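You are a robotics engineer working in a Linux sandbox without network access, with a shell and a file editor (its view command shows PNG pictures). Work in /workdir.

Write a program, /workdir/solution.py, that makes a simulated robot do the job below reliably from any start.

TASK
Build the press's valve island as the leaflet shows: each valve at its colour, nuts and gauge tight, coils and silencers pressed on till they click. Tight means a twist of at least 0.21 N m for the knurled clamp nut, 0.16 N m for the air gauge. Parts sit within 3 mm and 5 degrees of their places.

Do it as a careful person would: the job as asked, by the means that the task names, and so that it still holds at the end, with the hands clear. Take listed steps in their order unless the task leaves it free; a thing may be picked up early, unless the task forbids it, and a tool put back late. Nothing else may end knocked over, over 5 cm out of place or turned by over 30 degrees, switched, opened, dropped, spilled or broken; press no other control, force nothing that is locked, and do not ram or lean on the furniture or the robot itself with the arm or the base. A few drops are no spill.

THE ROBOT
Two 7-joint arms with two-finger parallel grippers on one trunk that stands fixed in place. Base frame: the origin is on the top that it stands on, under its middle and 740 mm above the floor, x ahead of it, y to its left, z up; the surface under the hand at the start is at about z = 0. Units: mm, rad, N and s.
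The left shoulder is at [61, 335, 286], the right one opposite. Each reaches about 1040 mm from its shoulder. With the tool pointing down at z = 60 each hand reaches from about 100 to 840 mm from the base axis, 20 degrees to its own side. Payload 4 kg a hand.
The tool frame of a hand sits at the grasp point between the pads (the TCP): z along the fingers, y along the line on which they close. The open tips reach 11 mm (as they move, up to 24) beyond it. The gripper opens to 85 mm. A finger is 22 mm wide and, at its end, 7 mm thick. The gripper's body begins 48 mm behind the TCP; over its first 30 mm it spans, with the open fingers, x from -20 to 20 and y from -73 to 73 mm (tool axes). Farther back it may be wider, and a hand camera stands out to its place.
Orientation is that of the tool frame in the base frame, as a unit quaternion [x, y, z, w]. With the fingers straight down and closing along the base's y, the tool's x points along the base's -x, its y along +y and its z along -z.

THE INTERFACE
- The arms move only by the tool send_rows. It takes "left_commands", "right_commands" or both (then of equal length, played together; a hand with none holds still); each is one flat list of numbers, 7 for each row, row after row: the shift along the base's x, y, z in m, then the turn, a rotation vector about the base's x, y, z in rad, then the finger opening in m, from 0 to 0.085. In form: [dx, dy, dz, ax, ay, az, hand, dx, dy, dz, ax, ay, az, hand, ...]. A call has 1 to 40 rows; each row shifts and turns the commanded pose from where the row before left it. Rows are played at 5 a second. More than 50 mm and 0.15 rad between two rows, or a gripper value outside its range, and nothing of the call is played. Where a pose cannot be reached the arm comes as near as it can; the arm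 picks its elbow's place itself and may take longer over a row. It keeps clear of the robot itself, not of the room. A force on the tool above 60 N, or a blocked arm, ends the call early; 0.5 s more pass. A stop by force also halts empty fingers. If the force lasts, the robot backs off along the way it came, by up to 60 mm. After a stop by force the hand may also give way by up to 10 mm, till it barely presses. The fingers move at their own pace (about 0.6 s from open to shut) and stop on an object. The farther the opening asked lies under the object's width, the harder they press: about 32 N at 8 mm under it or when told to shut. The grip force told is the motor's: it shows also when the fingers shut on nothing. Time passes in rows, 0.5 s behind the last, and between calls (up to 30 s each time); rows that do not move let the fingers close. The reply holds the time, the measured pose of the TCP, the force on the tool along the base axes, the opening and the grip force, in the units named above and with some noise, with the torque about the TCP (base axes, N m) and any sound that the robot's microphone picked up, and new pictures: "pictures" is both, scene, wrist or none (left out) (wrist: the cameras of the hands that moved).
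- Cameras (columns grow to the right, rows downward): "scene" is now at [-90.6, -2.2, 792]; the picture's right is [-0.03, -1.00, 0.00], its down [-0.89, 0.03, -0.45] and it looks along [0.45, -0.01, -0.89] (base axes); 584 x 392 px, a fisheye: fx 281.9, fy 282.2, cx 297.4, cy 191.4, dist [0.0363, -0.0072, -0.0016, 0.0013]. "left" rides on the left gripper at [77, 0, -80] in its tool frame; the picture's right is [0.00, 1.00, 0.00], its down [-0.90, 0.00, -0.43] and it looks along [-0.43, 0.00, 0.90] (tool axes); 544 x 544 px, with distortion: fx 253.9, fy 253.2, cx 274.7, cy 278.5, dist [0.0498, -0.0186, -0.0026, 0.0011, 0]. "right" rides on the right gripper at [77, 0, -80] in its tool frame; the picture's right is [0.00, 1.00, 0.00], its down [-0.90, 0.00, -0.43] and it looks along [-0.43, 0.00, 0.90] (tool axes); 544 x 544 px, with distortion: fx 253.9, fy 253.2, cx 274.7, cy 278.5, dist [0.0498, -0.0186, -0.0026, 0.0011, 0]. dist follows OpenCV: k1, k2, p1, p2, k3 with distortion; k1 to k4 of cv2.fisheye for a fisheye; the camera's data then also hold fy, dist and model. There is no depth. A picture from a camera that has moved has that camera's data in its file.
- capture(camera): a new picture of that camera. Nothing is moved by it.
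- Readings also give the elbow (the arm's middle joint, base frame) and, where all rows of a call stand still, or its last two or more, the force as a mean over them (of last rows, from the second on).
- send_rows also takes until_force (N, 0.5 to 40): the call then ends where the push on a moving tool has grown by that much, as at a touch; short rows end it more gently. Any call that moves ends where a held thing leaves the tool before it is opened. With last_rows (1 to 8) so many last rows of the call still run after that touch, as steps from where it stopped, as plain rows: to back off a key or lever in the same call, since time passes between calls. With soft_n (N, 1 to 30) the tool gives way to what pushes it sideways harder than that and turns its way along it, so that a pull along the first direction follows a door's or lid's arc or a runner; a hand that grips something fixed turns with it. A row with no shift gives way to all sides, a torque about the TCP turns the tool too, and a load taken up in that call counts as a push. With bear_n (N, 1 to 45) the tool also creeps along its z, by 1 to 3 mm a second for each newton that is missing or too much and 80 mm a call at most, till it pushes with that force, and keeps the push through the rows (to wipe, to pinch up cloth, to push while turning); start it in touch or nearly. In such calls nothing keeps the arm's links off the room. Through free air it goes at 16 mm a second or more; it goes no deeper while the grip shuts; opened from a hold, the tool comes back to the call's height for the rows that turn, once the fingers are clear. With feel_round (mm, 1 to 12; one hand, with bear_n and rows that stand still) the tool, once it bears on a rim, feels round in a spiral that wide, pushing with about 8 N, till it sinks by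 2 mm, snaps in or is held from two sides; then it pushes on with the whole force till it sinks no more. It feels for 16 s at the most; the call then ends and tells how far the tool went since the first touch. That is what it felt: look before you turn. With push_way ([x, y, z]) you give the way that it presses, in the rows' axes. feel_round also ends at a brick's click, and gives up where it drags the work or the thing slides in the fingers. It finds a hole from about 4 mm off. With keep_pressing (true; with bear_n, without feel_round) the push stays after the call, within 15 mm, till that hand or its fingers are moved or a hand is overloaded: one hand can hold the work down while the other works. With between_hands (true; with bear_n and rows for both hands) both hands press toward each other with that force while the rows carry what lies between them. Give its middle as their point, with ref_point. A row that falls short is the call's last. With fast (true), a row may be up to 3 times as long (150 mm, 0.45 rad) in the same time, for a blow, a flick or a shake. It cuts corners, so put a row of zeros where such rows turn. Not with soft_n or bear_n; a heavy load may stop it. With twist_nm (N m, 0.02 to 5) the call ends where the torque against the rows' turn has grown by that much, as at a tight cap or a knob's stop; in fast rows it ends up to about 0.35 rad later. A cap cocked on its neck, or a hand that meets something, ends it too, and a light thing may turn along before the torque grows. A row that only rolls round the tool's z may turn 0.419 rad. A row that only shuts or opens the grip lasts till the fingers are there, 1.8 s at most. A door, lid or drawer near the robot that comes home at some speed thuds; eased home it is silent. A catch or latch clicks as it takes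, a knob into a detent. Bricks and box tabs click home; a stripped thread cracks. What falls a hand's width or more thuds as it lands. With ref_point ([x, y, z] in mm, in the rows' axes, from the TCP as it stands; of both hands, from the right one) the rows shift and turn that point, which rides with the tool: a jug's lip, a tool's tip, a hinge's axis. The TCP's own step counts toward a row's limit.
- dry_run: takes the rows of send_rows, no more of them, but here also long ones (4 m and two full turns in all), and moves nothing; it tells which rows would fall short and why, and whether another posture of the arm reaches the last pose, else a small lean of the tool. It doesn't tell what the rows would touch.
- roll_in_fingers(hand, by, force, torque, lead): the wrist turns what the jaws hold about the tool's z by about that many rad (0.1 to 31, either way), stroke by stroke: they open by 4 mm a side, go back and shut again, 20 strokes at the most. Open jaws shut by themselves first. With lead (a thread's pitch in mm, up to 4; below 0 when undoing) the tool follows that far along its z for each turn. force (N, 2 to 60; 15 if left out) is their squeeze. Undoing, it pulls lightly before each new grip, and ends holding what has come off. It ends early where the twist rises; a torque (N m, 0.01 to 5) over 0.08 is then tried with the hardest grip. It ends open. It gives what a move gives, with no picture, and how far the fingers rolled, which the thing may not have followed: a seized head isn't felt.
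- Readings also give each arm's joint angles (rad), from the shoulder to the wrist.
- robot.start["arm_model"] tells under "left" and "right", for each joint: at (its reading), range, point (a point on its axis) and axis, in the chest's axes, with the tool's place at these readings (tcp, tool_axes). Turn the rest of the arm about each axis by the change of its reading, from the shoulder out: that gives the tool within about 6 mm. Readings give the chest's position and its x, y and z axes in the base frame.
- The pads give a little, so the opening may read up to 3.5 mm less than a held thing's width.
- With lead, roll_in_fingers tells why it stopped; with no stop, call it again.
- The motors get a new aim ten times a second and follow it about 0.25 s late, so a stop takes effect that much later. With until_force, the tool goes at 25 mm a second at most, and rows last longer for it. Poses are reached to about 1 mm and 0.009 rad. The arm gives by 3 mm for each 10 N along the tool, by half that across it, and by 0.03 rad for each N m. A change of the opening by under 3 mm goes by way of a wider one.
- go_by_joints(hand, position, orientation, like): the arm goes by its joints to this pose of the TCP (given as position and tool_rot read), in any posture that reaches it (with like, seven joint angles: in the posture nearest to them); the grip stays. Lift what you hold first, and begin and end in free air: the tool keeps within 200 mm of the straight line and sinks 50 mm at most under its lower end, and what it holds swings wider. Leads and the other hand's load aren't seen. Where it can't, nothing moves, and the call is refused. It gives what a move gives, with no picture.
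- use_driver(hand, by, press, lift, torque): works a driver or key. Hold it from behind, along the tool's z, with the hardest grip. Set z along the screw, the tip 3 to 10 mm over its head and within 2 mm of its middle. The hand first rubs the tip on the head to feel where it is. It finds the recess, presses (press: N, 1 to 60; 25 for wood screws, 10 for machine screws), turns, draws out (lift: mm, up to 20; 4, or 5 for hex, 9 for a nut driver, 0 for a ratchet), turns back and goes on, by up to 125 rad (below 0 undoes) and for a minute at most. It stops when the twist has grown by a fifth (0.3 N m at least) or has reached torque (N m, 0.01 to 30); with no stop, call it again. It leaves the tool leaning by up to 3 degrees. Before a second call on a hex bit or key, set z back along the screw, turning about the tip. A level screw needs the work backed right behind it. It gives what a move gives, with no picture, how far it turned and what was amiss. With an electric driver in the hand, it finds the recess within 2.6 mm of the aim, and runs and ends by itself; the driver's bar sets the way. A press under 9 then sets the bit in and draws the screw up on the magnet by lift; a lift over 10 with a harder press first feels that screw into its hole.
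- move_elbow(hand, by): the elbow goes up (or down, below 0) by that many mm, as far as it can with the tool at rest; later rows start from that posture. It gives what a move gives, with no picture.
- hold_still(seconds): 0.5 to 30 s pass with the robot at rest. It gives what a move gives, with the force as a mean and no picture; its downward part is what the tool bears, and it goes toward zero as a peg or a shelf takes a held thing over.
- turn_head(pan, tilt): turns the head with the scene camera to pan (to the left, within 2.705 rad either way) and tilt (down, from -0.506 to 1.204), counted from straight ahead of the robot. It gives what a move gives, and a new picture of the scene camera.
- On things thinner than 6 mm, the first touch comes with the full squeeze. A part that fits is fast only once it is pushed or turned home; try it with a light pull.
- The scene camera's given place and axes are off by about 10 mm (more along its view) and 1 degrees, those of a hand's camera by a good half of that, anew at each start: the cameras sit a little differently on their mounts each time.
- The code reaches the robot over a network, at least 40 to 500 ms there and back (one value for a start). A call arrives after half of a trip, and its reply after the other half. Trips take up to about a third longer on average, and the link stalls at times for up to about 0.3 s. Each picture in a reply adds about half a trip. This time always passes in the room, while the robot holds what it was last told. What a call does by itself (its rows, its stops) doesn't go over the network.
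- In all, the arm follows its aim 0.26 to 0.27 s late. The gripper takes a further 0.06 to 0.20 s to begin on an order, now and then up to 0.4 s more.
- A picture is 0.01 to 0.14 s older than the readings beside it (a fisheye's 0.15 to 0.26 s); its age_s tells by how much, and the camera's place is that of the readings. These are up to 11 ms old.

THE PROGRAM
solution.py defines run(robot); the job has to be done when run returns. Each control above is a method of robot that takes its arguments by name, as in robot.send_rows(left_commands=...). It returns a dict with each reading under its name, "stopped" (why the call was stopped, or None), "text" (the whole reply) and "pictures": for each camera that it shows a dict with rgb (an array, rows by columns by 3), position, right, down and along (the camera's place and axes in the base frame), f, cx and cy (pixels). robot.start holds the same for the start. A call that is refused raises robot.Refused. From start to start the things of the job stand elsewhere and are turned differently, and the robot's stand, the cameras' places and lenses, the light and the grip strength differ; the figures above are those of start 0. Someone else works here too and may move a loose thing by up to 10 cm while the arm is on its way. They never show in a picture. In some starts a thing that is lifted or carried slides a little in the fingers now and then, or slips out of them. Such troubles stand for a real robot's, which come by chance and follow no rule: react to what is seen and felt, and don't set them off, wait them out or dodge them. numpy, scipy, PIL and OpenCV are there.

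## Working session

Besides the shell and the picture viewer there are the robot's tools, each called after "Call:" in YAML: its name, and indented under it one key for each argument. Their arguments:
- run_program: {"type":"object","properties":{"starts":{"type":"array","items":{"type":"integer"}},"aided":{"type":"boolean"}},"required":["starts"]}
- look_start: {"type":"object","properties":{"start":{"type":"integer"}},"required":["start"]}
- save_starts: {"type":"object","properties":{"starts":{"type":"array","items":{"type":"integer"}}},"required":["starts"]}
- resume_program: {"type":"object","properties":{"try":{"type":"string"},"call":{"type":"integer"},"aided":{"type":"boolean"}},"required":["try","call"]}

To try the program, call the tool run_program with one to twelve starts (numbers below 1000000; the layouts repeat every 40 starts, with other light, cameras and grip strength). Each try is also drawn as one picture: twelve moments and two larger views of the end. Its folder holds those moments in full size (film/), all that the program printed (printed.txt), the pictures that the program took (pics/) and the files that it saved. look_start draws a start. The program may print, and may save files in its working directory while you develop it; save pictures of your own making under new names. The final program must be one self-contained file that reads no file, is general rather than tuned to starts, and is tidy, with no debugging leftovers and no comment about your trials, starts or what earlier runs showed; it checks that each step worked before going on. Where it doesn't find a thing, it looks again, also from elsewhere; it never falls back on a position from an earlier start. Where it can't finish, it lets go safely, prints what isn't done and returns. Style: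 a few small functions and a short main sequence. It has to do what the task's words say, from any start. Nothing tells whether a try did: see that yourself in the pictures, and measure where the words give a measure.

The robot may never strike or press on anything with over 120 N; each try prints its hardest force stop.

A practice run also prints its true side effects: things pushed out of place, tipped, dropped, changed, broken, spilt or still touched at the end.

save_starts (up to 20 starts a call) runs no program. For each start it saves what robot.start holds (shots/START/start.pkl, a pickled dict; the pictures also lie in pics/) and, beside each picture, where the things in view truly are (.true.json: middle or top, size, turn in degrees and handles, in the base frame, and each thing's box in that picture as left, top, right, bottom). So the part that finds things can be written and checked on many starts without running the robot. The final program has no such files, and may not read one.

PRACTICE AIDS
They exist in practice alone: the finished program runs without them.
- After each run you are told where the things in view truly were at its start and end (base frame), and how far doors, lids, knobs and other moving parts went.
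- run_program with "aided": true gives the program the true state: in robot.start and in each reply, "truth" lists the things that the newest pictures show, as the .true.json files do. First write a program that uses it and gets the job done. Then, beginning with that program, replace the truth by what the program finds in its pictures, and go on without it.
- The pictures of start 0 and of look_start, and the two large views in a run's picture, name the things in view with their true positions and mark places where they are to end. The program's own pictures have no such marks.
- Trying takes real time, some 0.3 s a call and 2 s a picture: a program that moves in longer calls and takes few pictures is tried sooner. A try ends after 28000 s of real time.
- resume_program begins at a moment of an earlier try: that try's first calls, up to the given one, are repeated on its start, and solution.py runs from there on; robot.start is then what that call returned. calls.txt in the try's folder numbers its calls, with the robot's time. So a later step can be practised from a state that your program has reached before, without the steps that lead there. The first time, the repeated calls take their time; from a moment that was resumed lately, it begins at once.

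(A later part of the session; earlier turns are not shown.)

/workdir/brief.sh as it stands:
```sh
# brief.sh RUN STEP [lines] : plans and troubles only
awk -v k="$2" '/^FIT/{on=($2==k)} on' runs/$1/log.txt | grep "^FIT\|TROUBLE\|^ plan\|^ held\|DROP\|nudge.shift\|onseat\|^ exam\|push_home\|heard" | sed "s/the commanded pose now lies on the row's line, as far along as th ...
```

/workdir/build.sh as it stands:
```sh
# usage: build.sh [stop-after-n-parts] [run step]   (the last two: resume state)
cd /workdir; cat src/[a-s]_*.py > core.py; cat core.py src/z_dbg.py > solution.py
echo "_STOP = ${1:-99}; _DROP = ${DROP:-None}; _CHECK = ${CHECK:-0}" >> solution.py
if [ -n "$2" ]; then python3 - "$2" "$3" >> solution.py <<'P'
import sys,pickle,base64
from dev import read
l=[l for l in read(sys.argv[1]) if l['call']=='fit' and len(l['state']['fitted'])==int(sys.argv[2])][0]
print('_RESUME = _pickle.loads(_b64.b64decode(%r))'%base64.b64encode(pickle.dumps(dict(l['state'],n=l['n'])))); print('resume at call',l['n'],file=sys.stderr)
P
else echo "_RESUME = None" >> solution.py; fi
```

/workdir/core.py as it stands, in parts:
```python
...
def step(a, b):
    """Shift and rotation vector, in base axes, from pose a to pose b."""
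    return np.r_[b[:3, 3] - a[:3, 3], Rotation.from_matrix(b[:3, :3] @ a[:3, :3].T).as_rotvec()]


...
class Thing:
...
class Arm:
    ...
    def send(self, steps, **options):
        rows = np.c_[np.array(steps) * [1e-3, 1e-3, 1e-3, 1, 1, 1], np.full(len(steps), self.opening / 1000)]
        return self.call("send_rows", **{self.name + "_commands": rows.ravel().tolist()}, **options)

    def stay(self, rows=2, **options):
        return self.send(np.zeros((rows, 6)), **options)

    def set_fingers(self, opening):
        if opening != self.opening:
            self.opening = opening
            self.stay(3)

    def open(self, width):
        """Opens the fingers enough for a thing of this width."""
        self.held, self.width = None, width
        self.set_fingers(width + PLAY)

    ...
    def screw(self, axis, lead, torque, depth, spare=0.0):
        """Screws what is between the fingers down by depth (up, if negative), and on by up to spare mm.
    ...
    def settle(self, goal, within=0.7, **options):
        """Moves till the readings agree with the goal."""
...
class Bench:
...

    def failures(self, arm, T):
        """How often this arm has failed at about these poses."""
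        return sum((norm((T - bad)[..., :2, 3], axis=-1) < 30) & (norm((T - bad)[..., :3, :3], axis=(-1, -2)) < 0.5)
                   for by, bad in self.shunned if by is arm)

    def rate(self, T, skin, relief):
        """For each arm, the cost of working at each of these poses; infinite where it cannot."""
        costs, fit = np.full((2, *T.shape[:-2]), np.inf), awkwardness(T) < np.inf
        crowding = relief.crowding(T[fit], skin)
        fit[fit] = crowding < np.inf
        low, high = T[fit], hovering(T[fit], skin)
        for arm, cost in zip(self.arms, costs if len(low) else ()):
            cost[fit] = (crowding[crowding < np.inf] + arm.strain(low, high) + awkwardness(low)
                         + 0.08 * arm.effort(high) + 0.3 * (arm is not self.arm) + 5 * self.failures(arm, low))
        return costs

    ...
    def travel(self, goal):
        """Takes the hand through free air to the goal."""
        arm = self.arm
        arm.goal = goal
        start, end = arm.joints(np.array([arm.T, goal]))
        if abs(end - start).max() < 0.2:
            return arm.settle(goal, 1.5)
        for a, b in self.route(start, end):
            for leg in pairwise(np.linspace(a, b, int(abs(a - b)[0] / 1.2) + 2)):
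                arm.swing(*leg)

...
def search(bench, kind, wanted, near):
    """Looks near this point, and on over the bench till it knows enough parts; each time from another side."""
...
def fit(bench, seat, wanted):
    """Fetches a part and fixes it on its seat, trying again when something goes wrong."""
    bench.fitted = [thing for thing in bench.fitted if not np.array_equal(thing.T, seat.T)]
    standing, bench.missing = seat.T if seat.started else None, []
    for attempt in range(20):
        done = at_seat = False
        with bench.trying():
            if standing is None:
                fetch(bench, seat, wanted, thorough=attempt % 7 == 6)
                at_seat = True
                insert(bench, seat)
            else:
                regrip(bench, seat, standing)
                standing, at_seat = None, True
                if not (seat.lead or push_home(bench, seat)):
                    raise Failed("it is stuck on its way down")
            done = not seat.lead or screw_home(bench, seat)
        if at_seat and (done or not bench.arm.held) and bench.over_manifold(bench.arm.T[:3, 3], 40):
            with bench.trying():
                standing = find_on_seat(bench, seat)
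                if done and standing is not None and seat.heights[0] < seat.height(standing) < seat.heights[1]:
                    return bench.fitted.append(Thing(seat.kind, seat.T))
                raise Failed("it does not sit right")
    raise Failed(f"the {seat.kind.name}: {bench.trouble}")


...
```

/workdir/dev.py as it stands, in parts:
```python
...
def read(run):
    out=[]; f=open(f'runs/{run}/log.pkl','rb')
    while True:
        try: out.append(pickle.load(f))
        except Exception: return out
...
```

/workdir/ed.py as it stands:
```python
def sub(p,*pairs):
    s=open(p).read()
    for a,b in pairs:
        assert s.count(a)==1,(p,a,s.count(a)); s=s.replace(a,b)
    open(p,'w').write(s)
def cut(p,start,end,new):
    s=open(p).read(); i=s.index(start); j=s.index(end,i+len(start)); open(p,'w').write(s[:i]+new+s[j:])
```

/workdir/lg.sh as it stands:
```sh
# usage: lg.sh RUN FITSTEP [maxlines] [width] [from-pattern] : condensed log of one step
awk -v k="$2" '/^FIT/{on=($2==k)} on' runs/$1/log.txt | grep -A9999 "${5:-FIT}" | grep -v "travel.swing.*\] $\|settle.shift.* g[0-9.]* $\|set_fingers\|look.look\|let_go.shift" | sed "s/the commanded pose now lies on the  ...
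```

```bash
cd /workdir && for s in 49 48; do echo "== $s"; awk '/^FIT/{on=($2==11)} on' runs/026_start$s/log.txt | grep -E "FIT|screw_home.screw|onseat|held|TROUBLE|plan" | sed 's/force=15 torqu=0.3 lead=1.25//; s/the twist at the wrist rose to the//' | cut -c1-190; done; echo; echo == refusals; grep -B2 -A1 "TROUBLE Blocked the robot refused" runs/026_*/log.txt | grep REFUSED | cut -c10-220
```

```text
== 49
FIT 11 clamp nut call 318 t 1019
 plan clamp nut (368.1 -480.9 0.1 y0 t0) q0.92 right w 28 (371.5 -481.8 29.5 y-15 t-15)
 plan clamp nut (368.1 -481.7 0.1 y0 t0) q0.96 right w 28 (371.5 -482.6 29.5 y-15 t-15)
 held (210.6 -300.4 125.2 y30 t0) q0.94 in hand [1.9, 0.0, 22.0]
 held (211.4 -299.8 91.5 y30 t0) q1.00 in hand [1.9, 0.0, 22.0]
 onseat [-0.1, 0.0, 7.4]
TROUBLE Failed it does not sit right
   #347 1132s l screw_home.screw n0 by=10.0  (211.2 -299.9 117.5 y-123 t-0) F[0, 0, 1] g42.0 ['fingers rolled: 10.001', 'strokes: 4']
   #348 1188s l screw_home.screw n0 by=10.0  (211.0 -299.9 115.3 y24 t-0) F[0, 0, 0] g42.0 ['fingers rolled: 10.001', 'strokes: 5']
   #349 1235s l screw_home.screw n0 by=10.0  (210.5 -300.2 113.6 y-10 t-1) F[-1, 0, 0] g42.0 ['fingers rolled: 10.001', 'strokes: 5']
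   #351 1290s l screw_home.screw n0 by=10.0  (211.7 -299.7 112.2 y44 t-0) F[0, 0, 1] g42.5  torque asked for['fingers rolled: 8.412', 'strokes: 6']
 onseat [-0.0, 0.1, -1.1]
== 48
FIT 11 clamp nut call 316 t 1119
 plan clamp nut (369.2 -446.4 0.1 y0 t0) q1.00 right w 28 (372.6 -447.3 29.5 y-15 t-15)
 plan clamp nut (369.1 -445.9 0.1 y0 t0) q0.99 right w 28 (372.5 -446.8 29.5 y-15 t-15)
 held (211.3 -199.9 124.8 y60 t0) q1.00 in hand [1.7, -0.0, 22.0]
 held (210.9 -199.8 91.6 y60 t0) q1.00 in hand [1.8, -0.0, 22.1]
 onseat [-0.1, 0.0, 7.0]
TROUBLE Failed it does not sit right
   #345 1237s l screw_home.screw n0 by=10.0  (211.2 -200.0 117.2 y162 t-1) F[0, 1, -1] g41.3 ['fingers rolled: 10.001', 'strokes: 5']
   #347 1285s l screw_home.screw n0 by=10.0  (210.8 -199.7 115.1 y129 t-0) F[0, 0, -1] g41.3 ['fingers rolled: 10.001', 'strokes: 4']
   #348 1331s l screw_home.screw n0 by=10.0  (211.0 -200.4 113.5 y96 t-1) F[0, 0, 0] g41.3 ['fingers rolled: 10.001', 'strokes: 4']
   #350 1384s l screw_home.screw n0 by=10.0  (210.6 -200.5 111.1 y-141 t-1) F[0, 0, 0] g41.5  torque asked for['fingers rolled: 7.854', 'strokes: 5']
 onseat [0.0, -0.0, 0.0]

== refusals
start48/log.txt-   REFUSED go_by_joints it found no way there; nothing moved [75.0, -244.0, 152.0] [1.5, 0.6, 0.0, 1.6, -0.1, 0.7, -2.7]
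start49/log.txt-   REFUSED go_by_joints it found no way there; nothing moved [138.0, 279.0, 147.0] [1.3, 0.9, -0.0, 1.1, -0.3, 1.2, -1.5]
start50/log.txt-   REFUSED go_by_joints it found no way there; nothing moved [122.0, -265.0, 152.0] [1.4, 0.7, 0.0, 1.4, -0.2, 0.8, -2.3]
start58/log.txt-   REFUSED go_by_joints it found no way there; nothing moved [152.0, 360.0, 148.0] [1.2, 1.0, -0.0, 0.9, -0.6, 1.2, -1.6]
start58/log.txt-   REFUSED go_by_joints it found no way there; nothing moved [154.0, 359.0, 147.0] [1.1, 1.0, -0.0, 1.0, -0.9, 1.2, 1.9]
start58/log.txt-   REFUSED go_by_joints it found no way there; nothing moved [154.0, 347.0, 144.0] [1.1, 1.0, -0.0, 0.9, -0.7, 1.3, 1.6]
start58/log.txt-   REFUSED go_by_joints it found no way there; nothing moved [152.0, 360.0, 148.0] [1.2, 1.0, -0.0, 0.9, -0.6, 1.2, -1.6]
start58/log.txt-   REFUSED go_by_joints it found no way there; nothing moved [154.0, 359.0, 147.0] [1.1, 1.0, -0.0, 1.0, -0.9, 1.2, 1.9]
start58/log.txt-   REFUSED go_by_joints it found no way there; nothing moved [154.0, 347.0, 144.0] [1.1, 1.0, -0.0, 0.9, -0.7, 1.3, 1.6]
start58/log.txt-   REFUSED go_by_joints it found no way there; nothing moved [181.0, -296.0, 150.0] [1.4, 0.9, 0.0, 0.9, 0.0, 1.3, 0.5]
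start61/log.txt-   REFUSED go_by_joints it found no way there; nothing moved [167.0, -302.0, 150.0] [1.4, 0.9, 0.0, 0.9, 0.0, 1.3, -1.7]
start69/log.txt-   REFUSED go_by_joints it found no way there; nothing moved [177.0, -288.0, 150.0] [1.4, 0.9, 0.0, 1.0, 0.0, 1.3, 0.4]
```

```bash
cd /workdir && python3 - <<'P'
import re,glob
for f in sorted(glob.glob('runs/02[126]_*/log.txt')):
    out={}; k=None; n=-1
    for l in open(f):
        if l.startswith('FIT'): n+=1; k=n
        m=re.search(r"screw_home.screw.*g[0-9.]+ (.*)\['fingers rolled: (\S+?)'",l)
        if m: out.setdefault(k,[]).append((float(m[2]),'T' if 'asked' in m[1] else '?' if m[1].strip() else ''))
    def fmt(v):
        s=0;o=''
        for a,t in v:
            s+=a
            if t: o+='%.1f%s '%(s,t); s=0
        return o+('%.1f '%s if s else '')
    print(f[5:16],' | '.join('%d: %s'%(k,fmt(v)) for k,v in out.items()))
P
```

```text
021_start1/ 0: 18.9T  | 10: 31.2  | 11: 37.9T  | 12: 5.0T 
021_start12 0: 18.6T  | 10: 31.2  | 11: 38.1T  | 12: 4.7T 
021_start13 0: 18.4T  | 10: 31.2  | 11: 38.3T  | 12: 4.7T 
021_start19 0: 18.6T  | 10: 31.2  | 11: 37.9T  | 12: 5.0T 
021_start20 0: 18.6T  | 10: 31.2  | 11: 40.3T  | 12: 2.9? 8.8T 
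021_start23 0: 18.5T  | 10: 31.2  | 11: 37.9T  | 12: 5.7T 
021_start25 0: 18.6T  | 10: 31.2  | 11: 37.6T  | 12: 8.4T 
021_start26 0: 18.6T  | 10: 31.2  | 11: 37.9T  | 12: 4.7T 
021_start27 0: 18.5T  | 10: 31.2  | 11: 38.4T  | 12: 5.6T 
021_start28 0: 18.6T  | 10: 31.2  | 11: 37.9T  | 12: 5.6T 
021_start29 0: 18.5T  | 10: 31.2  | 11: 38.2T  | 12: 5.7T 
021_start6/ 0: 18.5T  | 10: 31.2  | 11: 37.9T  | 12: 6.1T 
022_start40 0: 18.2T  | 10: 31.2  | 11: 37.7T  | 12: 5.2T 
022_start42 0: 18.5T  | 10: 31.2  | 11: 37.9T  | 12: 5.5T 
022_start43 0: 18.6T  | 10: 31.2  | 11: 37.9T  | 12: 4.5T 
022_start47 0: 18.6T  | 10: 31.2  | 11: 37.7T  | 12: 4.5T 
022_start49 0: 18.6T 
022_start51 0: 18.6T  | 10: 31.2  | 11: 37.9T  | 12: 5.6T 
022_start56 0: 18.6T  | 10: 31.2  | 11: 37.7T  | 12: 6.2T 
022_start57 0: 18.5T  | 10: 31.2  | 11: 50.3T  | 12: 4.6? 14.8T 
022_start62 0: 18.5T  | 10: 31.2  | 11: 38.1T  | 12: 4.4T 
022_start66 0: 18.6T  | 10: 31.2  | 11: 38.0T  | 12: 8.2T 
022_start67 0: 18.5T  | 10: 31.2  | 11: 38.2T  | 12: 5.6T 
022_start69 0: 18.5T  | 10: 31.2  | 11: 37.9T  | 12: 5.2T 
026_start44 0: 18.6T  | 10: 31.2  | 11: 38.0T  | 12: 3.6? 1.2T 
026_start45 0: 18.6T  | 10: 31.2  | 11: 38.1T  | 12: 4.4T 
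026_start48 0: 18.5T  | 10: 31.2  | 11: 37.9T  | 12: 3.6? 5.5T 
026_start49 0: 18.6T  | 10: 31.2  | 11: 38.4T  | 12: 4.0? 1.4T 
026_start50 0: 18.0T  | 10: 31.2  | 11: 37.7T  | 12: 4.5T 
026_start54 0: 18.4T  | 10: 31.2  | 11: 37.8T  | 12: 4.2T 
026_start55 0: 18.6T  | 10: 31.2  | 11: 38.2T  | 12: 5.0T 
026_start58 0: 18.2T  | 10: 31.2  | 11: 37.7T  | 12: 2.4? 2.7T 
026_start61 0: 18.5T  | 10: 31.2  | 11: 37.8T  | 12: 5.4T 
026_start62 0: 18.3T  | 10: 31.2  | 11: 38.0T  | 12: 6.8T 
026_start64 0: 18.5T  | 10: 31.2  | 11: 38.1T  | 12: 3.6? 5.2T 
026_start69 0: 18.4T  | 10: 31.2  | 11: 39.0T  | 12: 5.0T 
```

```bash
cd /workdir && for s in 44 48 64; do echo "== $s"; awk '/^FIT/{on=($2==12 && $4=="nut")} on' runs/026_start$s/log.txt | sed 's/force=15 torqu=0.3 lead=1.25//; s/the twist at the wrist rose to the//' | cut -c1-330; done
```

```text
== 44
FIT 12 clamp nut call 279 t 1180
   #280 1183s l travel.swing n0  (261.4 150.6 149.5 y-90 t-0) F[0, 0, -1] g38.6 q[0.7, 0.2, -0.0, 2.3, 0.0, 0.7, 0.8] 
   #281 1186s l settle.shift n8 until=5 (261.2 149.7 110.8 y-90 t-0) F[0, -1, 0] g38.6 
   #282 1187s l settle.shift n1 until=5 (261.3 149.6 111.1 y-90 t-0) F[0, 0, 0] g38.6 
   #283 1189s l grip.set_fingers n3  (261.1 149.5 111.7 y-90 t-0) F[-1, 0, 0] g27.3 
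   #284 1220s l screw_home.screw n0 by=10.0  (261.2 149.9 111.3 y-142 t-0) F[0, -1, 0] g41.5 it turns too hard, or the strokes slip, at about 0.23 N m['fingers rolled: 3.613', 'strokes: 4']
   #285 1221s l open.set_fingers n3  (261.2 149.9 111.2 y-142 t-0) F[1, 1, 0] g38.5 
   #286 1223s l rise.shift n2  (260.9 149.4 149.9 y-141 t-0) F[1, 0, 0] g38.5 
   #287 1224s l look.look n2  (260.6 149.3 149.6 y-142 t-0) F[0, 0, 0] g38.5  PIC
 onseat [-0.1, 0.1, -0.4]
TROUBLE Failed it does not sit right
   #288 1225s l settle.shift n1  (262.2 150.4 149.4 y-135 t-0) F[0, 0, 0] g38.5 
   #289 1228s l settle.shift n8 until=5 (261.1 150.8 110.9 y-135 t-0) F[0, 0, 0] g38.5 
   #290 1229s l settle.shift n1 until=5 (261.4 149.5 111.2 y-135 t-0) F[1, 0, 0] g38.5 
   #291 1231s l grip.set_fingers n3  (261.2 149.9 111.2 y-135 t-0) F[-2, 0, 2] g27.8 
   #292 1248s l screw_home.screw n0 by=10.0  (260.8 149.9 110.5 y-150 t-0) F[0, 1, 0] g42.2  torque asked for['fingers rolled: 1.187', 'strokes: 2']
   #293 1250s l open.set_fingers n3  (260.8 150.0 110.4 y-150 t-0) F[0, 0, 0] g38.2 
   #294 1251s l rise.shift n2  (260.1 150.1 149.5 y-150 t-0) F[1, 0, 0] g38.2 
   #295 1253s l look.look n2  (260.1 150.0 149.7 y-150 t-0) F[1, -1, 0] g38.2  PIC
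 onseat [-0.1, 0.1, -0.4]
== 48
FIT 12 clamp nut call 353 t 1389
   #354 1393s l travel.swing n0  (211.0 -0.5 149.5 y-165 t-0) F[0, 0, 0] g38.6 q[1.2, 0.3, 0.0, 2.0, -0.0, 0.8, 1.8] 
   #355 1395s l settle.shift n8 until=5 (210.0 1.5 110.5 y-165 t-0) F[0, 0, -1] g38.6 
   #356 1396s l settle.shift n1 until=5 (211.6 -0.9 112.5 y-165 t-0) F[-1, 0, -1] g38.6 
   #357 1398s l settle.shift n1 until=5 (211.2 0.2 111.1 y-165 t-0) F[0, 0, 1] g38.6 
   #358 1400s l grip.set_fingers n3  (211.2 0.1 111.3 y-165 t-0) F[0, 0, 0] g27.1 
   #359 1432s l screw_home.screw n0 by=10.0  (211.4 0.2 109.9 y152 t-1) F[0, 0, 0] g41.3 it turns too hard, or the strokes slip, at about 0.25 N m['fingers rolled: 3.56', 'strokes: 4']
   #360 1434s l open.set_fingers n3  (211.4 0.2 109.8 y152 t-1) F[0, 0, 1] g38.1 
   #361 1435s l rise.shift n2  (211.5 0.1 149.8 y152 t-1) F[1, 0, 1] g38.1 
   #362 1437s l look.look n2  (211.5 0.1 149.7 y152 t-1) F[0, 0, -1] g38.1  PIC
 onseat [-0.0, 0.0, -0.1]
TROUBLE Failed it does not sit right
   #363 1438s l settle.shift n1  (211.1 -0.7 149.3 y150 t-0) F[0, 0, 0] g38.1 
   #364 1441s l settle.shift n8 until=5 (210.9 0.6 111.3 y150 t-0) F[0, 0, 0] g38.1 
   #365 1442s l settle.shift n1 until=5 (211.1 0.5 111.5 y150 t-0) F[0, 0, 0] g38.1 
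   #366 1444s l grip.set_fingers n3  (211.1 0.3 111.4 y150 t-0) F[0, 1, 0] g27.1 
   #367 1496s l screw_home.screw n0 by=10.0  (211.2 0.3 111.4 y-176 t-0) F[0, 1, 0] g41.3  torque asked for['fingers rolled: 5.515', 'strokes: 6']
   #368 1498s l open.set_fingers n3  (211.2 0.3 111.4 y-176 t-0) F[0, 0, 0] g38.4 
   #369 1499s l rise.shift n2  (211.9 -0.3 148.2 y-176 t-1) F[0, 1, 0] g38.4 
   #370 1501s l look.look n2  (211.9 -0.4 148.5 y-176 t-0) F[0, 0, 0] g38.4  PIC
 onseat [-0.0, 0.1, -0.7]
== 64
FIT 12 clamp nut call 332 t 1209
   #333 1211s r travel.swing n0  (210.8 199.8 149.4 y90 t-0) F[0, 0, 0] g37.6 q[1.3, 0.7, -0.0, 1.4, 0.0, 1.1, 0.3] 
   #334 1214s r settle.shift n8 until=5 (211.4 199.0 112.2 y90 t-0) F[0, 1, 0] g37.6 
   #335 1215s r settle.shift n1 until=5 (211.3 200.0 110.9 y90 t-0) F[-1, 0, 0] g37.6 
   #336 1217s r grip.set_fingers n3  (211.0 200.1 111.2 y90 t-0) F[-1, 0, 1] g27.0 
   #337 1246s r screw_home.screw n0 by=10.0  (210.8 200.1 109.9 y37 t-1) F[0, 1, 0] g41.0 it turns too hard, or the strokes slip, at about 0.20 N m['fingers rolled: 3.595', 'strokes: 4']
   #338 1247s r open.set_fingers n3  (210.8 200.1 109.9 y37 t-1) F[0, 0, 0] g38.4 
   #339 1248s r rise.shift n2  (210.7 199.4 148.8 y37 t-1) F[0, 0, 0] g38.4 
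   #340 1249s r look.look n2  (210.7 199.6 148.5 y37 t-1) F[0, 1, 0] g38.4  PIC
 onseat [0.0, -0.0, -0.2]
TROUBLE Failed it does not sit right
   #341 1251s r settle.shift n2  (210.8 200.1 150.2 y30 t-0) F[0, 0, 0] g38.4 
   #342 1253s r settle.shift n8 until=5 (211.8 198.5 111.6 y30 t-0) F[0, 0, 0] g38.4 
   #343 1254s r settle.shift n1 until=5 (210.5 199.9 111.3 y30 t-0) F[0, 0, 0] g38.4 
   #344 1255s r grip.set_fingers n3  (210.6 199.7 111.2 y30 t-0) F[0, -1, 0] g27.7 
   #345 1322s r screw_home.screw n0 by=10.0  (210.7 200.1 110.8 y-59 t-0) F[1, 0, 0] g42.4  torque asked for['fingers rolled: 5.201', 'strokes: 10']
   #346 1324s r open.set_fingers n3  (210.7 200.1 110.8 y-59 t-0) F[0, 0, 0] g37.4 
   #347 1325s r rise.shift n2  (209.4 200.6 149.8 y-59 t-1) F[-1, 0, 1] g37.4 
   #348 1326s r look.look n2  (209.5 200.2 149.6 y-59 t-0) F[-1, 0, 0] g37.4  PIC
 onseat [-0.1, -0.0, -0.3]
```

```bash
cd /workdir && cat > x_twist2.py <<'P'

def run(robot):
    arm = Arm(robot, "right"); arm.opening = arm.gap
    def state():
        r = arm.stay(1, pictures="wrist")
        return [t["yaw"] for t in r["truth"] if "nut" in t["name"] and t["centre"][1] > 0]
    arm.set_fingers(0); T0 = arm.T; print(state())
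    for speed in (0.003, 0.015, 0.06):
        for thr in (0.16, 0.21, 0.26, 0.31, 0.4):
            arm.set_fingers(33); arm.set_fingers(0); base = np.mean([arm.stay(1)["right_torque"][2] for _ in range(3)])
            before, T = state(), arm.T
            r = arm.send([[0, 0, 0, 0, 0, -speed]] * round(0.12 / speed), twist_nm=thr)
            gone, stopped = step(T, arm.T)[5], arm.stopped[:30]
            print("%.3f rad/s thr %.2f base %.2f: %.1f deg, read %.2f, nut %s->%s gap %.1f %s" % (speed * 5, thr, base, np.degrees(gone), r["right_torque"][2], before, state(), arm.gap, stopped))
            arm.send([[0, 0, 0, 0, 0, step(arm.T, T0)[5] / 2]] * 2)
P
cat core.py x_twist2.py > solution.py
```

```text
(no output)
```

Call:
resume_program:
  try: "runs/022_start43"
  call: 293
  aided: true

```text
start 43: the program ran to its end; ended at 1476 s after 137 calls; force stops 0; side effects: vi nut is still touched; picture: runs/027_start43/film.png
truly, at the start (base frame, mm): throttle plate middle [403.0, -64.0, 6.0], turned 122.0 degrees; blue valve middle [280.0, 292.0, 24.0], turned 94.0 degrees; throttle plate middle [341.0, 392.0, 6.0], turned -172.0 degrees; red valve middle [374.0, 254.0, 24.0], turned 87.0 degrees; throttle plate middle [93.0, 204.0, 6.0], turned -171.0 degrees; green valve middle [407.0, 401.0, 24.0], turned 28.0 degrees; throttle plate middle [299.0, 495.0, 6.0], turned -168.0 degrees; yellow valve middle [397.0, 311.0, 24.0], turned 115.0 degrees; black clamp bar middle [544.0, 341.0, 5.0], turned 123.0 degrees; black coil middle [185.0, -257.0, 16.0], turned 80.0 degrees; black coil middle [232.0, -351.0, 16.0], turned -108.0 degrees; black coil middle [310.0, -388.0, 16.0], turned 8.0 degrees; black coil middle [260.0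, -403.0, 16.0], turned -35.0 degrees; knurled clamp nut middle [389.0, -124.0, 7.0], turned -27.0 degrees; white silencer middle [449.0, -253.0, 24.0], turned -33.0 degrees; knurled clamp nut middle [525.0, -365.0, 7.0], turned -52.0 degrees
truly, at the end (base frame, mm): throttle plate middle [275.0, 60.0, 40.0], turned 90.0 degrees; blue valve middle [275.0, 60.0, 70.0], turned -90.0 degrees; throttle plate middle [276.0, -59.0, 40.0], turned 90.0 degrees; red valve middle [275.0, 20.0, 70.0], turned -90.0 degrees; throttle plate middle [274.0, 21.0, 40.0], turned 90.0 degrees; green valve middle [275.0, -19.0, 70.0], turned -90.0 degrees; throttle plate middle [276.0, -19.0, 40.0], turned 90.0 degrees; yellow valve middle [275.0, -60.0, 70.0], turned -90.0 degrees; black clamp bar middle [261.0, 0.0, 79.0], turned 90.0 degrees; black coil middle [185.0, -257.0, 16.0], turned 80.0 degrees; black coil middle [232.0, -351.0, 16.0], turned -108.0 degrees; black coil middle [310.0, -388.0, 16.0], turned 8.0 degrees; black coil middle [260.0, -403.0, 16.0], turned -35.0 degrees; knurled clamp nut middle [261.0, 100.0, 91.0], turned 42.0 degrees; white silencer middle [449.0, -253.0, 24.0], turned -33.0 degrees; knurled clamp nut middle [261.0, -100.0, 91.0], turned -78.0 degrees
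[44.0]
0.015 rad/s thr 0.16 base -0.08: -0.1 deg, read 0.02, nut [44.0]->[44.0] gap 26.9 stopped in row 4 (right hand):
0.015 rad/s thr 0.21 base 0.02: -0.5 deg, read 0.06, nut [44.0]->[44.0] gap 27.0 stopped in row 5 (right hand):
0.015 rad/s thr 0.26 base -0.01: -2.2 deg, read 0.01, nut [44.0]->[43.0] gap 27.0 stopped in row 17 (right hand)
0.015 rad/s thr 0.31 base 0.03: -6.4 deg, read 0.15, nut [43.0]->[40.0] gap 27.3 
0.015 rad/s thr 0.40 base -0.04: -6.3 deg, read 0.18, nut [42.0]->[39.0] gap 27.1 
0.075 rad/s thr 0.16 base -0.07: -0.6 deg, read -0.02, nut [42.0]->[42.0] gap 27.1 stopped in row 2 (right hand):
0.075 rad/s thr 0.21 base 0.01: -0.7 deg, read -0.11, nut [43.0]->[43.0] gap 26.8 stopped in row 3 (right hand):
0.075 rad/s thr 0.26 base -0.06: -1.3 deg, read -0.15, nut [43.0]->[43.0] gap 26.7 stopped in row 3 (right hand):
0.075 rad/s thr 0.31 base 0.04: -6.4 deg, read 0.36, nut [44.0]->[39.0] gap 27.3 
0.075 rad/s thr 0.40 base -0.07: -6.3 deg, read 0.31, nut [42.0]->[39.0] gap 27.3 
0.300 rad/s thr 0.16 base -0.01: -0.9 deg, read -0.21, nut [43.0]->[43.0] gap 26.6 stopped in row 2 (right hand):
0.300 rad/s thr 0.21 base -0.06: -1.3 deg, read -0.17, nut [43.0]->[43.0] gap 26.6 stopped in row 2 (right hand):
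0.300 rad/s thr 0.26 base -0.05: -1.8 deg, read -0.15, nut [43.0]->[42.0] gap 26.7 stopped in row 2 (right hand):
0.300 rad/s thr 0.31 base 0.00: -2.5 deg, read -0.18, nut [43.0]->[42.0] gap 26.9 stopped in row 2 (right hand):
0.300 rad/s thr 0.40 base -0.07: -6.1 deg, read 0.36, nut [43.0]->[39.0] gap 27.4
```

```bash
cd /workdir && sh build.sh; awk '/^FIT/{on=($2==4)} on' runs/026_start58/log.txt | grep -E "FIT|TROUBLE|plan|REFUSED|held|onseat|exam" | cut -c1-150 | head -70; echo; sh brief.sh 026_start58 8 50
```

```text
FIT 4 throttle plate call 130 t 453
 plan throttle plate (151.2 358.1 0.1 y126 t0) q1.00 left w 22 (156.8 362.1 29.1 y36 t-30)
 plan throttle plate (151.0 357.7 0.1 y126 t0) q1.00 left w 22 (156.6 361.8 29.1 y36 t-30)
 exam (151.1 358.1 0.1 y126 t0) q1.00 moved [0.2, 0.4, 0.0]
   #141 486s l rise.shift n5  (157.7 363.7 155.1 y37 t-29) F[0, 0, 0] g11.8 ): the held thing left the tool; the commanded pose is now the measured on
TROUBLE Lost it slipped out of the fingers
 plan throttle plate (148.6 361.4 0.1 y148 t0) q0.94 right w 56 (152.6 359.0 25.2 y-32 t-30)
 plan throttle plate (148.0 362.0 0.1 y148 t0) q1.00 right w 56 (151.9 359.6 25.2 y-32 t-30)
   REFUSED go_by_joints it found no way there; nothing moved [152.0, 360.0, 148.0] [1.2, 1.0, -0.0, 0.9, -0.6, 1.2, -1.6]
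   REFUSED go_by_joints it found no way there; nothing moved [152.0, 360.0, 148.0] [1.2, 1.0, -0.0, 0.9, -0.6, 1.2, -1.6]
   REFUSED go_by_joints it found no way there; nothing moved [152.0, 360.0, 148.0] [1.2, 1.0, -0.0, 0.9, -0.6, 1.2, -1.6]
TROUBLE Blocked the robot refused: it found no way there; nothing moved
 plan throttle plate (148.0 362.0 0.1 y148 t0) q1.00 right w 56 (153.6 358.6 24.2 y148 t-45)
 plan throttle plate (148.1 362.2 0.1 y148 t0) q1.00 right w 56 (153.7 358.8 24.2 y148 t-45)
   REFUSED go_by_joints it found no way there; nothing moved [154.0, 359.0, 147.0] [1.1, 1.0, -0.0, 1.0, -0.9, 1.2, 1.9]
   REFUSED go_by_joints it found no way there; nothing moved [154.0, 359.0, 147.0] [1.1, 1.0, -0.0, 1.0, -0.9, 1.2, 1.9]
   REFUSED go_by_joints it found no way there; nothing moved [154.0, 347.0, 144.0] [1.1, 1.0, -0.0, 0.9, -0.7, 1.3, 1.6]
TROUBLE Blocked the robot refused: it found no way there; nothing moved
 plan throttle plate (148.1 362.2 0.1 y148 t0) q1.00 right w 56 (152.1 359.8 25.2 y-32 t-30)
 plan throttle plate (148.1 362.3 0.1 y148 t0) q1.00 right w 56 (152.1 359.8 25.2 y-32 t-30)
   REFUSED go_by_joints it found no way there; nothing moved [152.0, 360.0, 148.0] [1.2, 1.0, -0.0, 0.9, -0.6, 1.2, -1.6]
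   REFUSED go_by_joints it found no way there; nothing moved [152.0, 360.0, 148.0] [1.2, 1.0, -0.0, 0.9, -0.6, 1.2, -1.6]
   REFUSED go_by_joints it found no way there; nothing moved [152.0, 360.0, 148.0] [1.2, 1.0, -0.0, 0.9, -0.6, 1.2, -1.6]
TROUBLE Blocked the robot refused: it found no way there; nothing moved
 plan throttle plate (148.1 362.3 0.1 y148 t0) q1.00 right w 56 (153.7 358.8 24.2 y148 t-45)
 plan throttle plate (148.0 362.0 0.1 y148 t0) q1.00 right w 56 (153.6 358.6 24.2 y148 t-45)
   REFUSED go_by_joints it found no way there; nothing moved [154.0, 359.0, 147.0] [1.1, 1.0, -0.0, 1.0, -0.9, 1.2, 1.9]
   REFUSED go_by_joints it found no way there; nothing moved [154.0, 359.0, 147.0] [1.1, 1.0, -0.0, 1.0, -0.9, 1.2, 1.9]
   REFUSED go_by_joints it found no way there; nothing moved [154.0, 347.0, 144.0] [1.1, 1.0, -0.0, 0.9, -0.7, 1.3, 1.6]
TROUBLE Blocked the robot refused: it found no way there; nothing moved
 plan throttle plate (148.0 362.0 0.1 y148 t0) q1.00 left w 22 (153.1 370.4 27.4 y58 t-45)
 plan throttle plate (148.4 362.1 0.1 y148 t0) q1.00 left w 22 (153.6 370.4 27.4 y58 t-45)
 exam (148.3 362.2 0.1 y148 t0) q0.99 moved [-0.1, 0.1, 0.0]
TROUBLE Failed no hand can get there
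 held (148.7 360.7 125.2 y148 t0) q0.95 in hand [8.7, -0.1, 22.1]
 plan throttle plate (429.5 173.9 0.1 y-1 t0) q1.00 right w 56 (429.5 173.9 22.4 y179 t-0)
 plan throttle plate (428.3 174.7 0.1 y-0 t0) q1.00 right w 56 (428.3 174.7 22.4 y180 t-0)
 exam (428.8 174.9 0.1 y-0 t0) q1.00 moved [0.5, 0.2, 0.0]
 held (274.8 40.2 125.0 y-90 t0) q1.00 in hand [0.3, 0.1, 16.7]
 held (275.0 40.6 34.1 y-90 t0) q0.99 in hand [0.2, 0.1, 16.6]
 onseat [0.1, 0.1, -1.0]

FIT 8 yellow valve call 348 t 1028
 plan yellow valve (356.3 435.4 0.0 y157 t0) q1.00 left w 56 (356.3 435.4 33.3 y157 t-0)
 exam (356.5 435.4 0.0 y157 t0) q0.98 moved [0.1, 0.0, 0.0]
TROUBLE Lost it slipped out of the fingers
 plan yellow valve (349.3 432.1 10.6 y147 t90) q1.00 left w 56 (333.3 442.4 21.9 y147 t-0)
 exam (349.9 432.0 10.6 y148 t90) q0.96 moved [0.5, -0.2, 0.0]
TROUBLE Lost it slipped out of the fingers
 plan yellow valve (340.1 414.5 10.6 y118 t90) q0.99 left w 56 (328.1 437.1 23.7 y118 t-45)
 exam (340.4 414.5 10.6 y118 t90) q0.78 moved [0.2, -0.1, 0.0]
TROUBLE Failed no hand can get there
 held (339.9 413.9 135.5 y110 t90) q0.98 in hand [7.5, -0.0, 9.4]
 plan yellow valve (430.4 176.3 0.0 y90 t0) q0.99 left w 56 (430.4 176.3 33.3 y90 t-0)
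 exam (430.1 176.4 0.0 y90 t0) q0.98 moved [-0.3, 0.1, 0.0]
 held (274.4 40.0 124.4 y-90 t0) q0.92 in hand [-0.1, -0.0, 9.5]
   #403 1171s l push_home.shift n11 until=4 (274.8 40.2 79.2 y-90 t-0) F[1, 0, -1] g56.0 TOUCH
 held (274.8 40.4 46.0 y-90 t0) q0.92 in hand [-0.2, -0.1, 9.4]
 onseat [0.2, 0.0, 1.2]
```

```bash
cd /workdir && sh brief.sh 026_start64 15 40; grep -B8 "the hand does not get there" runs/026_start64/log.txt | cut -c1-220; echo; sh brief.sh 026_start55 15 50
```

```text
FIT 15 coil call 402 t 1450
 plan coil (182.7 -413.4 0.0 y0 t0) q0.98 left w 22 (183.7 -409.9 36.8 y75 t-15)
 exam (182.8 -413.1 0.0 y0 t0) q0.91 moved [0.0, 0.3, 0.0]
TROUBLE Lost it slipped out of the fingers
 plan coil (181.2 -411.5 11.0 y168 t90) q0.99 left w 32 (165.9 -406.4 29.4 y-102 t-15)
TROUBLE Blocked the hand does not get there
 plan coil (181.1 -411.3 11.0 y168 t90) q0.98 left w 22 (166.7 -402.5 32.1 y-12 t-15)
 exam (181.2 -411.1 11.0 y168 t90) q0.90 moved [0.1, 0.2, 0.0]
TROUBLE Failed no hand can get there
 held (180.1 -411.4 136.2 y84 t90) q0.99 in hand [-0.5, -0.0, 22.1]
 plan coil (390.1 221.4 11.0 y-149 t-90) q1.00 left w 22 (403.5 199.3 33.3 y122 t-45)
 exam (390.2 221.2 11.0 y-149 t-90) q0.78 moved [0.0, -0.2, 0.0]
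 held (239.2 39.4 125.1 y120 t0) q0.92 in hand [-9.1, -0.0, 22.4]
   #458 1606s l push_home.shift n19 until=4 (255.0 24.6 99.9 y-45 t-45) F[0, 1, -2] g21.8 TOUCH['heard: snap']
 onseat [-0.0, 0.5, -1.2]
   #421 1516s l open.set_fingers n3  (165.2 -403.0 155.3 y-11 t-15) F[0, 0, 0] g42.0 
   #422 1521s l travel.swing n0  (409.5 -326.9 151.5 y-82 t-15) F[1, 0, 0] g42.0 q[1.0, 1.0, -0.0, 0.7, -0.1, 1.1, 0.4] 
   #423 1523s l travel.swing n0  (165.3 -406.2 151.3 y-102 t-15) F[0, 0, 0] g42.0 q[1.4, 1.0, -0.0, 0.7, -0.1, 1.2, 0.4] 
   #424 1524s l settle.shift n25 until=5 (165.7 -406.2 140.6 y-102 t-15) F[0, 0, -1] g42.0 ["left hand out of reach, approached as far as the arm can: row 3 (row 3: the arm would meet the robot's body; s"]
   #425 1525s l settle.shift n23 until=5 (165.7 -406.1 140.6 y-102 t-15) F[0, 0, 0] g42.0 ["left hand out of reach, approached as far as the arm can: row 1 (row 1: the arm would meet the robot's body; s"]
   #426 1525s l settle.shift n23 until=5 (165.8 -406.2 140.7 y-102 t-15) F[0, 0, 0] g42.0 ["left hand out of reach, approached as far as the arm can: row 1 (row 1: the arm would meet the robot's body; s"]
   #427 1526s l settle.shift n23 until=5 (165.7 -406.2 140.7 y-102 t-15) F[0, 0, 0] g42.0 ["left hand out of reach, approached as far as the arm can: row 1 (row 1: the arm would meet the robot's body; s"]
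   #428 1527s l settle.shift n23 until=5 (165.7 -406.2 140.7 y-102 t-15) F[0, -1, 0] g42.0 ["left hand out of reach, approached as far as the arm can: row 1 (row 1: the arm would meet the robot's body; s"]
TROUBLE Blocked the hand does not get there

FIT 15 coil call 368 t 1364
 plan coil (131.0 -465.7 0.0 y0 t0) q1.00 left w 22 (134.4 -459.7 34.0 y-120 t-30)
 exam (131.0 -465.4 0.0 y0 t0) q0.82 moved [0.1, 0.3, 0.0]
TROUBLE Failed no hand can get there
 held (131.9 -465.9 124.9 y0 t0) q0.99 in hand [-2.3, 0.1, 19.2]
 plan coil (461.3 175.1 0.0 y0 t0) q1.00 left w 22 (461.3 175.1 36.8 y-165 t-0)
 exam (461.3 175.3 0.0 y0 t0) q0.89 moved [-0.0, 0.1, 0.0]
   #394 1436s l travel.swing n0  (336.0 -166.6 163.5 y-101 t-0) F[-1, -1, 0] g11.5 q[1.1, 0.7, 0.0, 1.3, -0.0, 1.2, 0.7] ): the held thing l
TROUBLE Lost it slipped out of the fingers
 onseat None
TROUBLE Failed it does not sit right
 plan coil (398.3 -142.7 11.0 y-173 t90) q0.98 left w 22 (382.4 -144.6 26.8 y7 t-0)
 exam (398.3 -142.7 11.0 y-173 t90) q0.74 moved [0.1, -0.0, 0.0]
TROUBLE Failed no hand can get there
 held (398.5 -142.3 135.6 y159 t90) q0.82 in hand [-0.5, 0.0, 16.1]
 plan coil (360.0 187.7 11.0 y-61 t90) q0.92 right w 22 (373.7 163.4 26.9 y119 t-60)
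 exam (360.1 187.7 11.0 y-61 t90) q0.73 moved [0.1, -0.0, 0.0]
TROUBLE Lost it slipped out of the fingers
 plan coil (457.7 79.3 11.0 y133 t90) q0.94 right w 22 (438.5 99.7 26.9 y-47 t-60)
 exam (458.0 79.4 11.0 y133 t90) q0.74 moved [0.2, 0.1, 0.0]
 held (288.5 -209.7 124.8 y150 t0) q0.84 in hand [-7.6, -0.0, 18.6]
   #452 1607s r push_home.shift n18 until=4 (302.4 -218.2 102.7 y-30 t-30) F[0, -3, -2] g21.9 TOUCH['heard: snap']
 onseat [-0.0, -0.1, 0.4]
```

```bash
cd /workdir && python3 - <<'P'
from ed import sub,cut
cut('src/g_bench.py','    def failures(self, arm, T):','    def rate(','''    def failures(self, arm, T):
        """How much this arm has failed at these poses; the same place with the hand turned otherwise counts less."""
        misses = [T - bad for by, bad in self.shunned if by is arm]
        return sum((norm(miss[..., :2, 3], axis=-1) < 30) * (0.4 + (norm(miss[..., :3, :3], axis=(-1, -2)) < 0.5))
                   for miss in misses)

''')
sub('src/g_bench.py',('''            return arm.settle(goal, 1.5)
''','''            arm.settle(goal, 1.5)
            return
'''))
sub('src/h_job.py',('''                    return bench.fitted.append(Thing(seat.kind, seat.T))
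''','''                    bench.fitted.append(Thing(seat.kind, seat.T))
                    return
'''))
P
sh build.sh; python3 - <<'P'
import ast,re,collections
s=open('/workdir/core.py').read(); t=ast.parse(s)
words=collections.Counter(re.findall(r'[A-Za-z_]\w*',re.sub(r'""".*?"""','',s,flags=re.S)))
names=set()
for n in ast.walk(t):
    if isinstance(n,(ast.FunctionDef,ast.ClassDef)): names.add(n.name)
    elif isinstance(n,ast.Name) and isinstance(n.ctx,ast.Store): names.add(n.id)
    elif isinstance(n,ast.Attribute) and isinstance(n.ctx,ast.Store): names.add(n.attr)
    elif isinstance(n,ast.alias): names.add(n.asname or n.name)
    elif isinstance(n,ast.arg): names.add(n.arg)
print('used once:',[n for n in names if words[n]==1])
for f in ast.walk(t):
    if isinstance(f,ast.FunctionDef):
        st={n.id for n in ast.walk(f) if isinstance(n,ast.Name) and isinstance(n.ctx,ast.Store)}|{a.arg for a in f.args.args}
        ld={n.id for n in ast.walk(f) if isinstance(n,ast.Name) and isinstance(n.ctx,ast.Load)}
        if st-ld-{'_','self'}: print(f.name,st-ld-{'_','self'})
print(sorted([(f.end_lineno-f.lineno+1,f.name) for f in ast.walk(t) if isinstance(f,ast.FunctionDef)])[-8:])
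P
awk 'length>120{print FILENAME": "FNR": "length}' src/[a-s]_*.py; wc -l core.py
```

```text
used once: ['wrap']
[(21, 'choose_grasp'), (23, 'explain'), (23, 'outline'), (25, 'fit'), (25, 'see_ports'), (26, 'refine'), (30, 'read_colours'), (34, 'observe')]
1548 core.py
```

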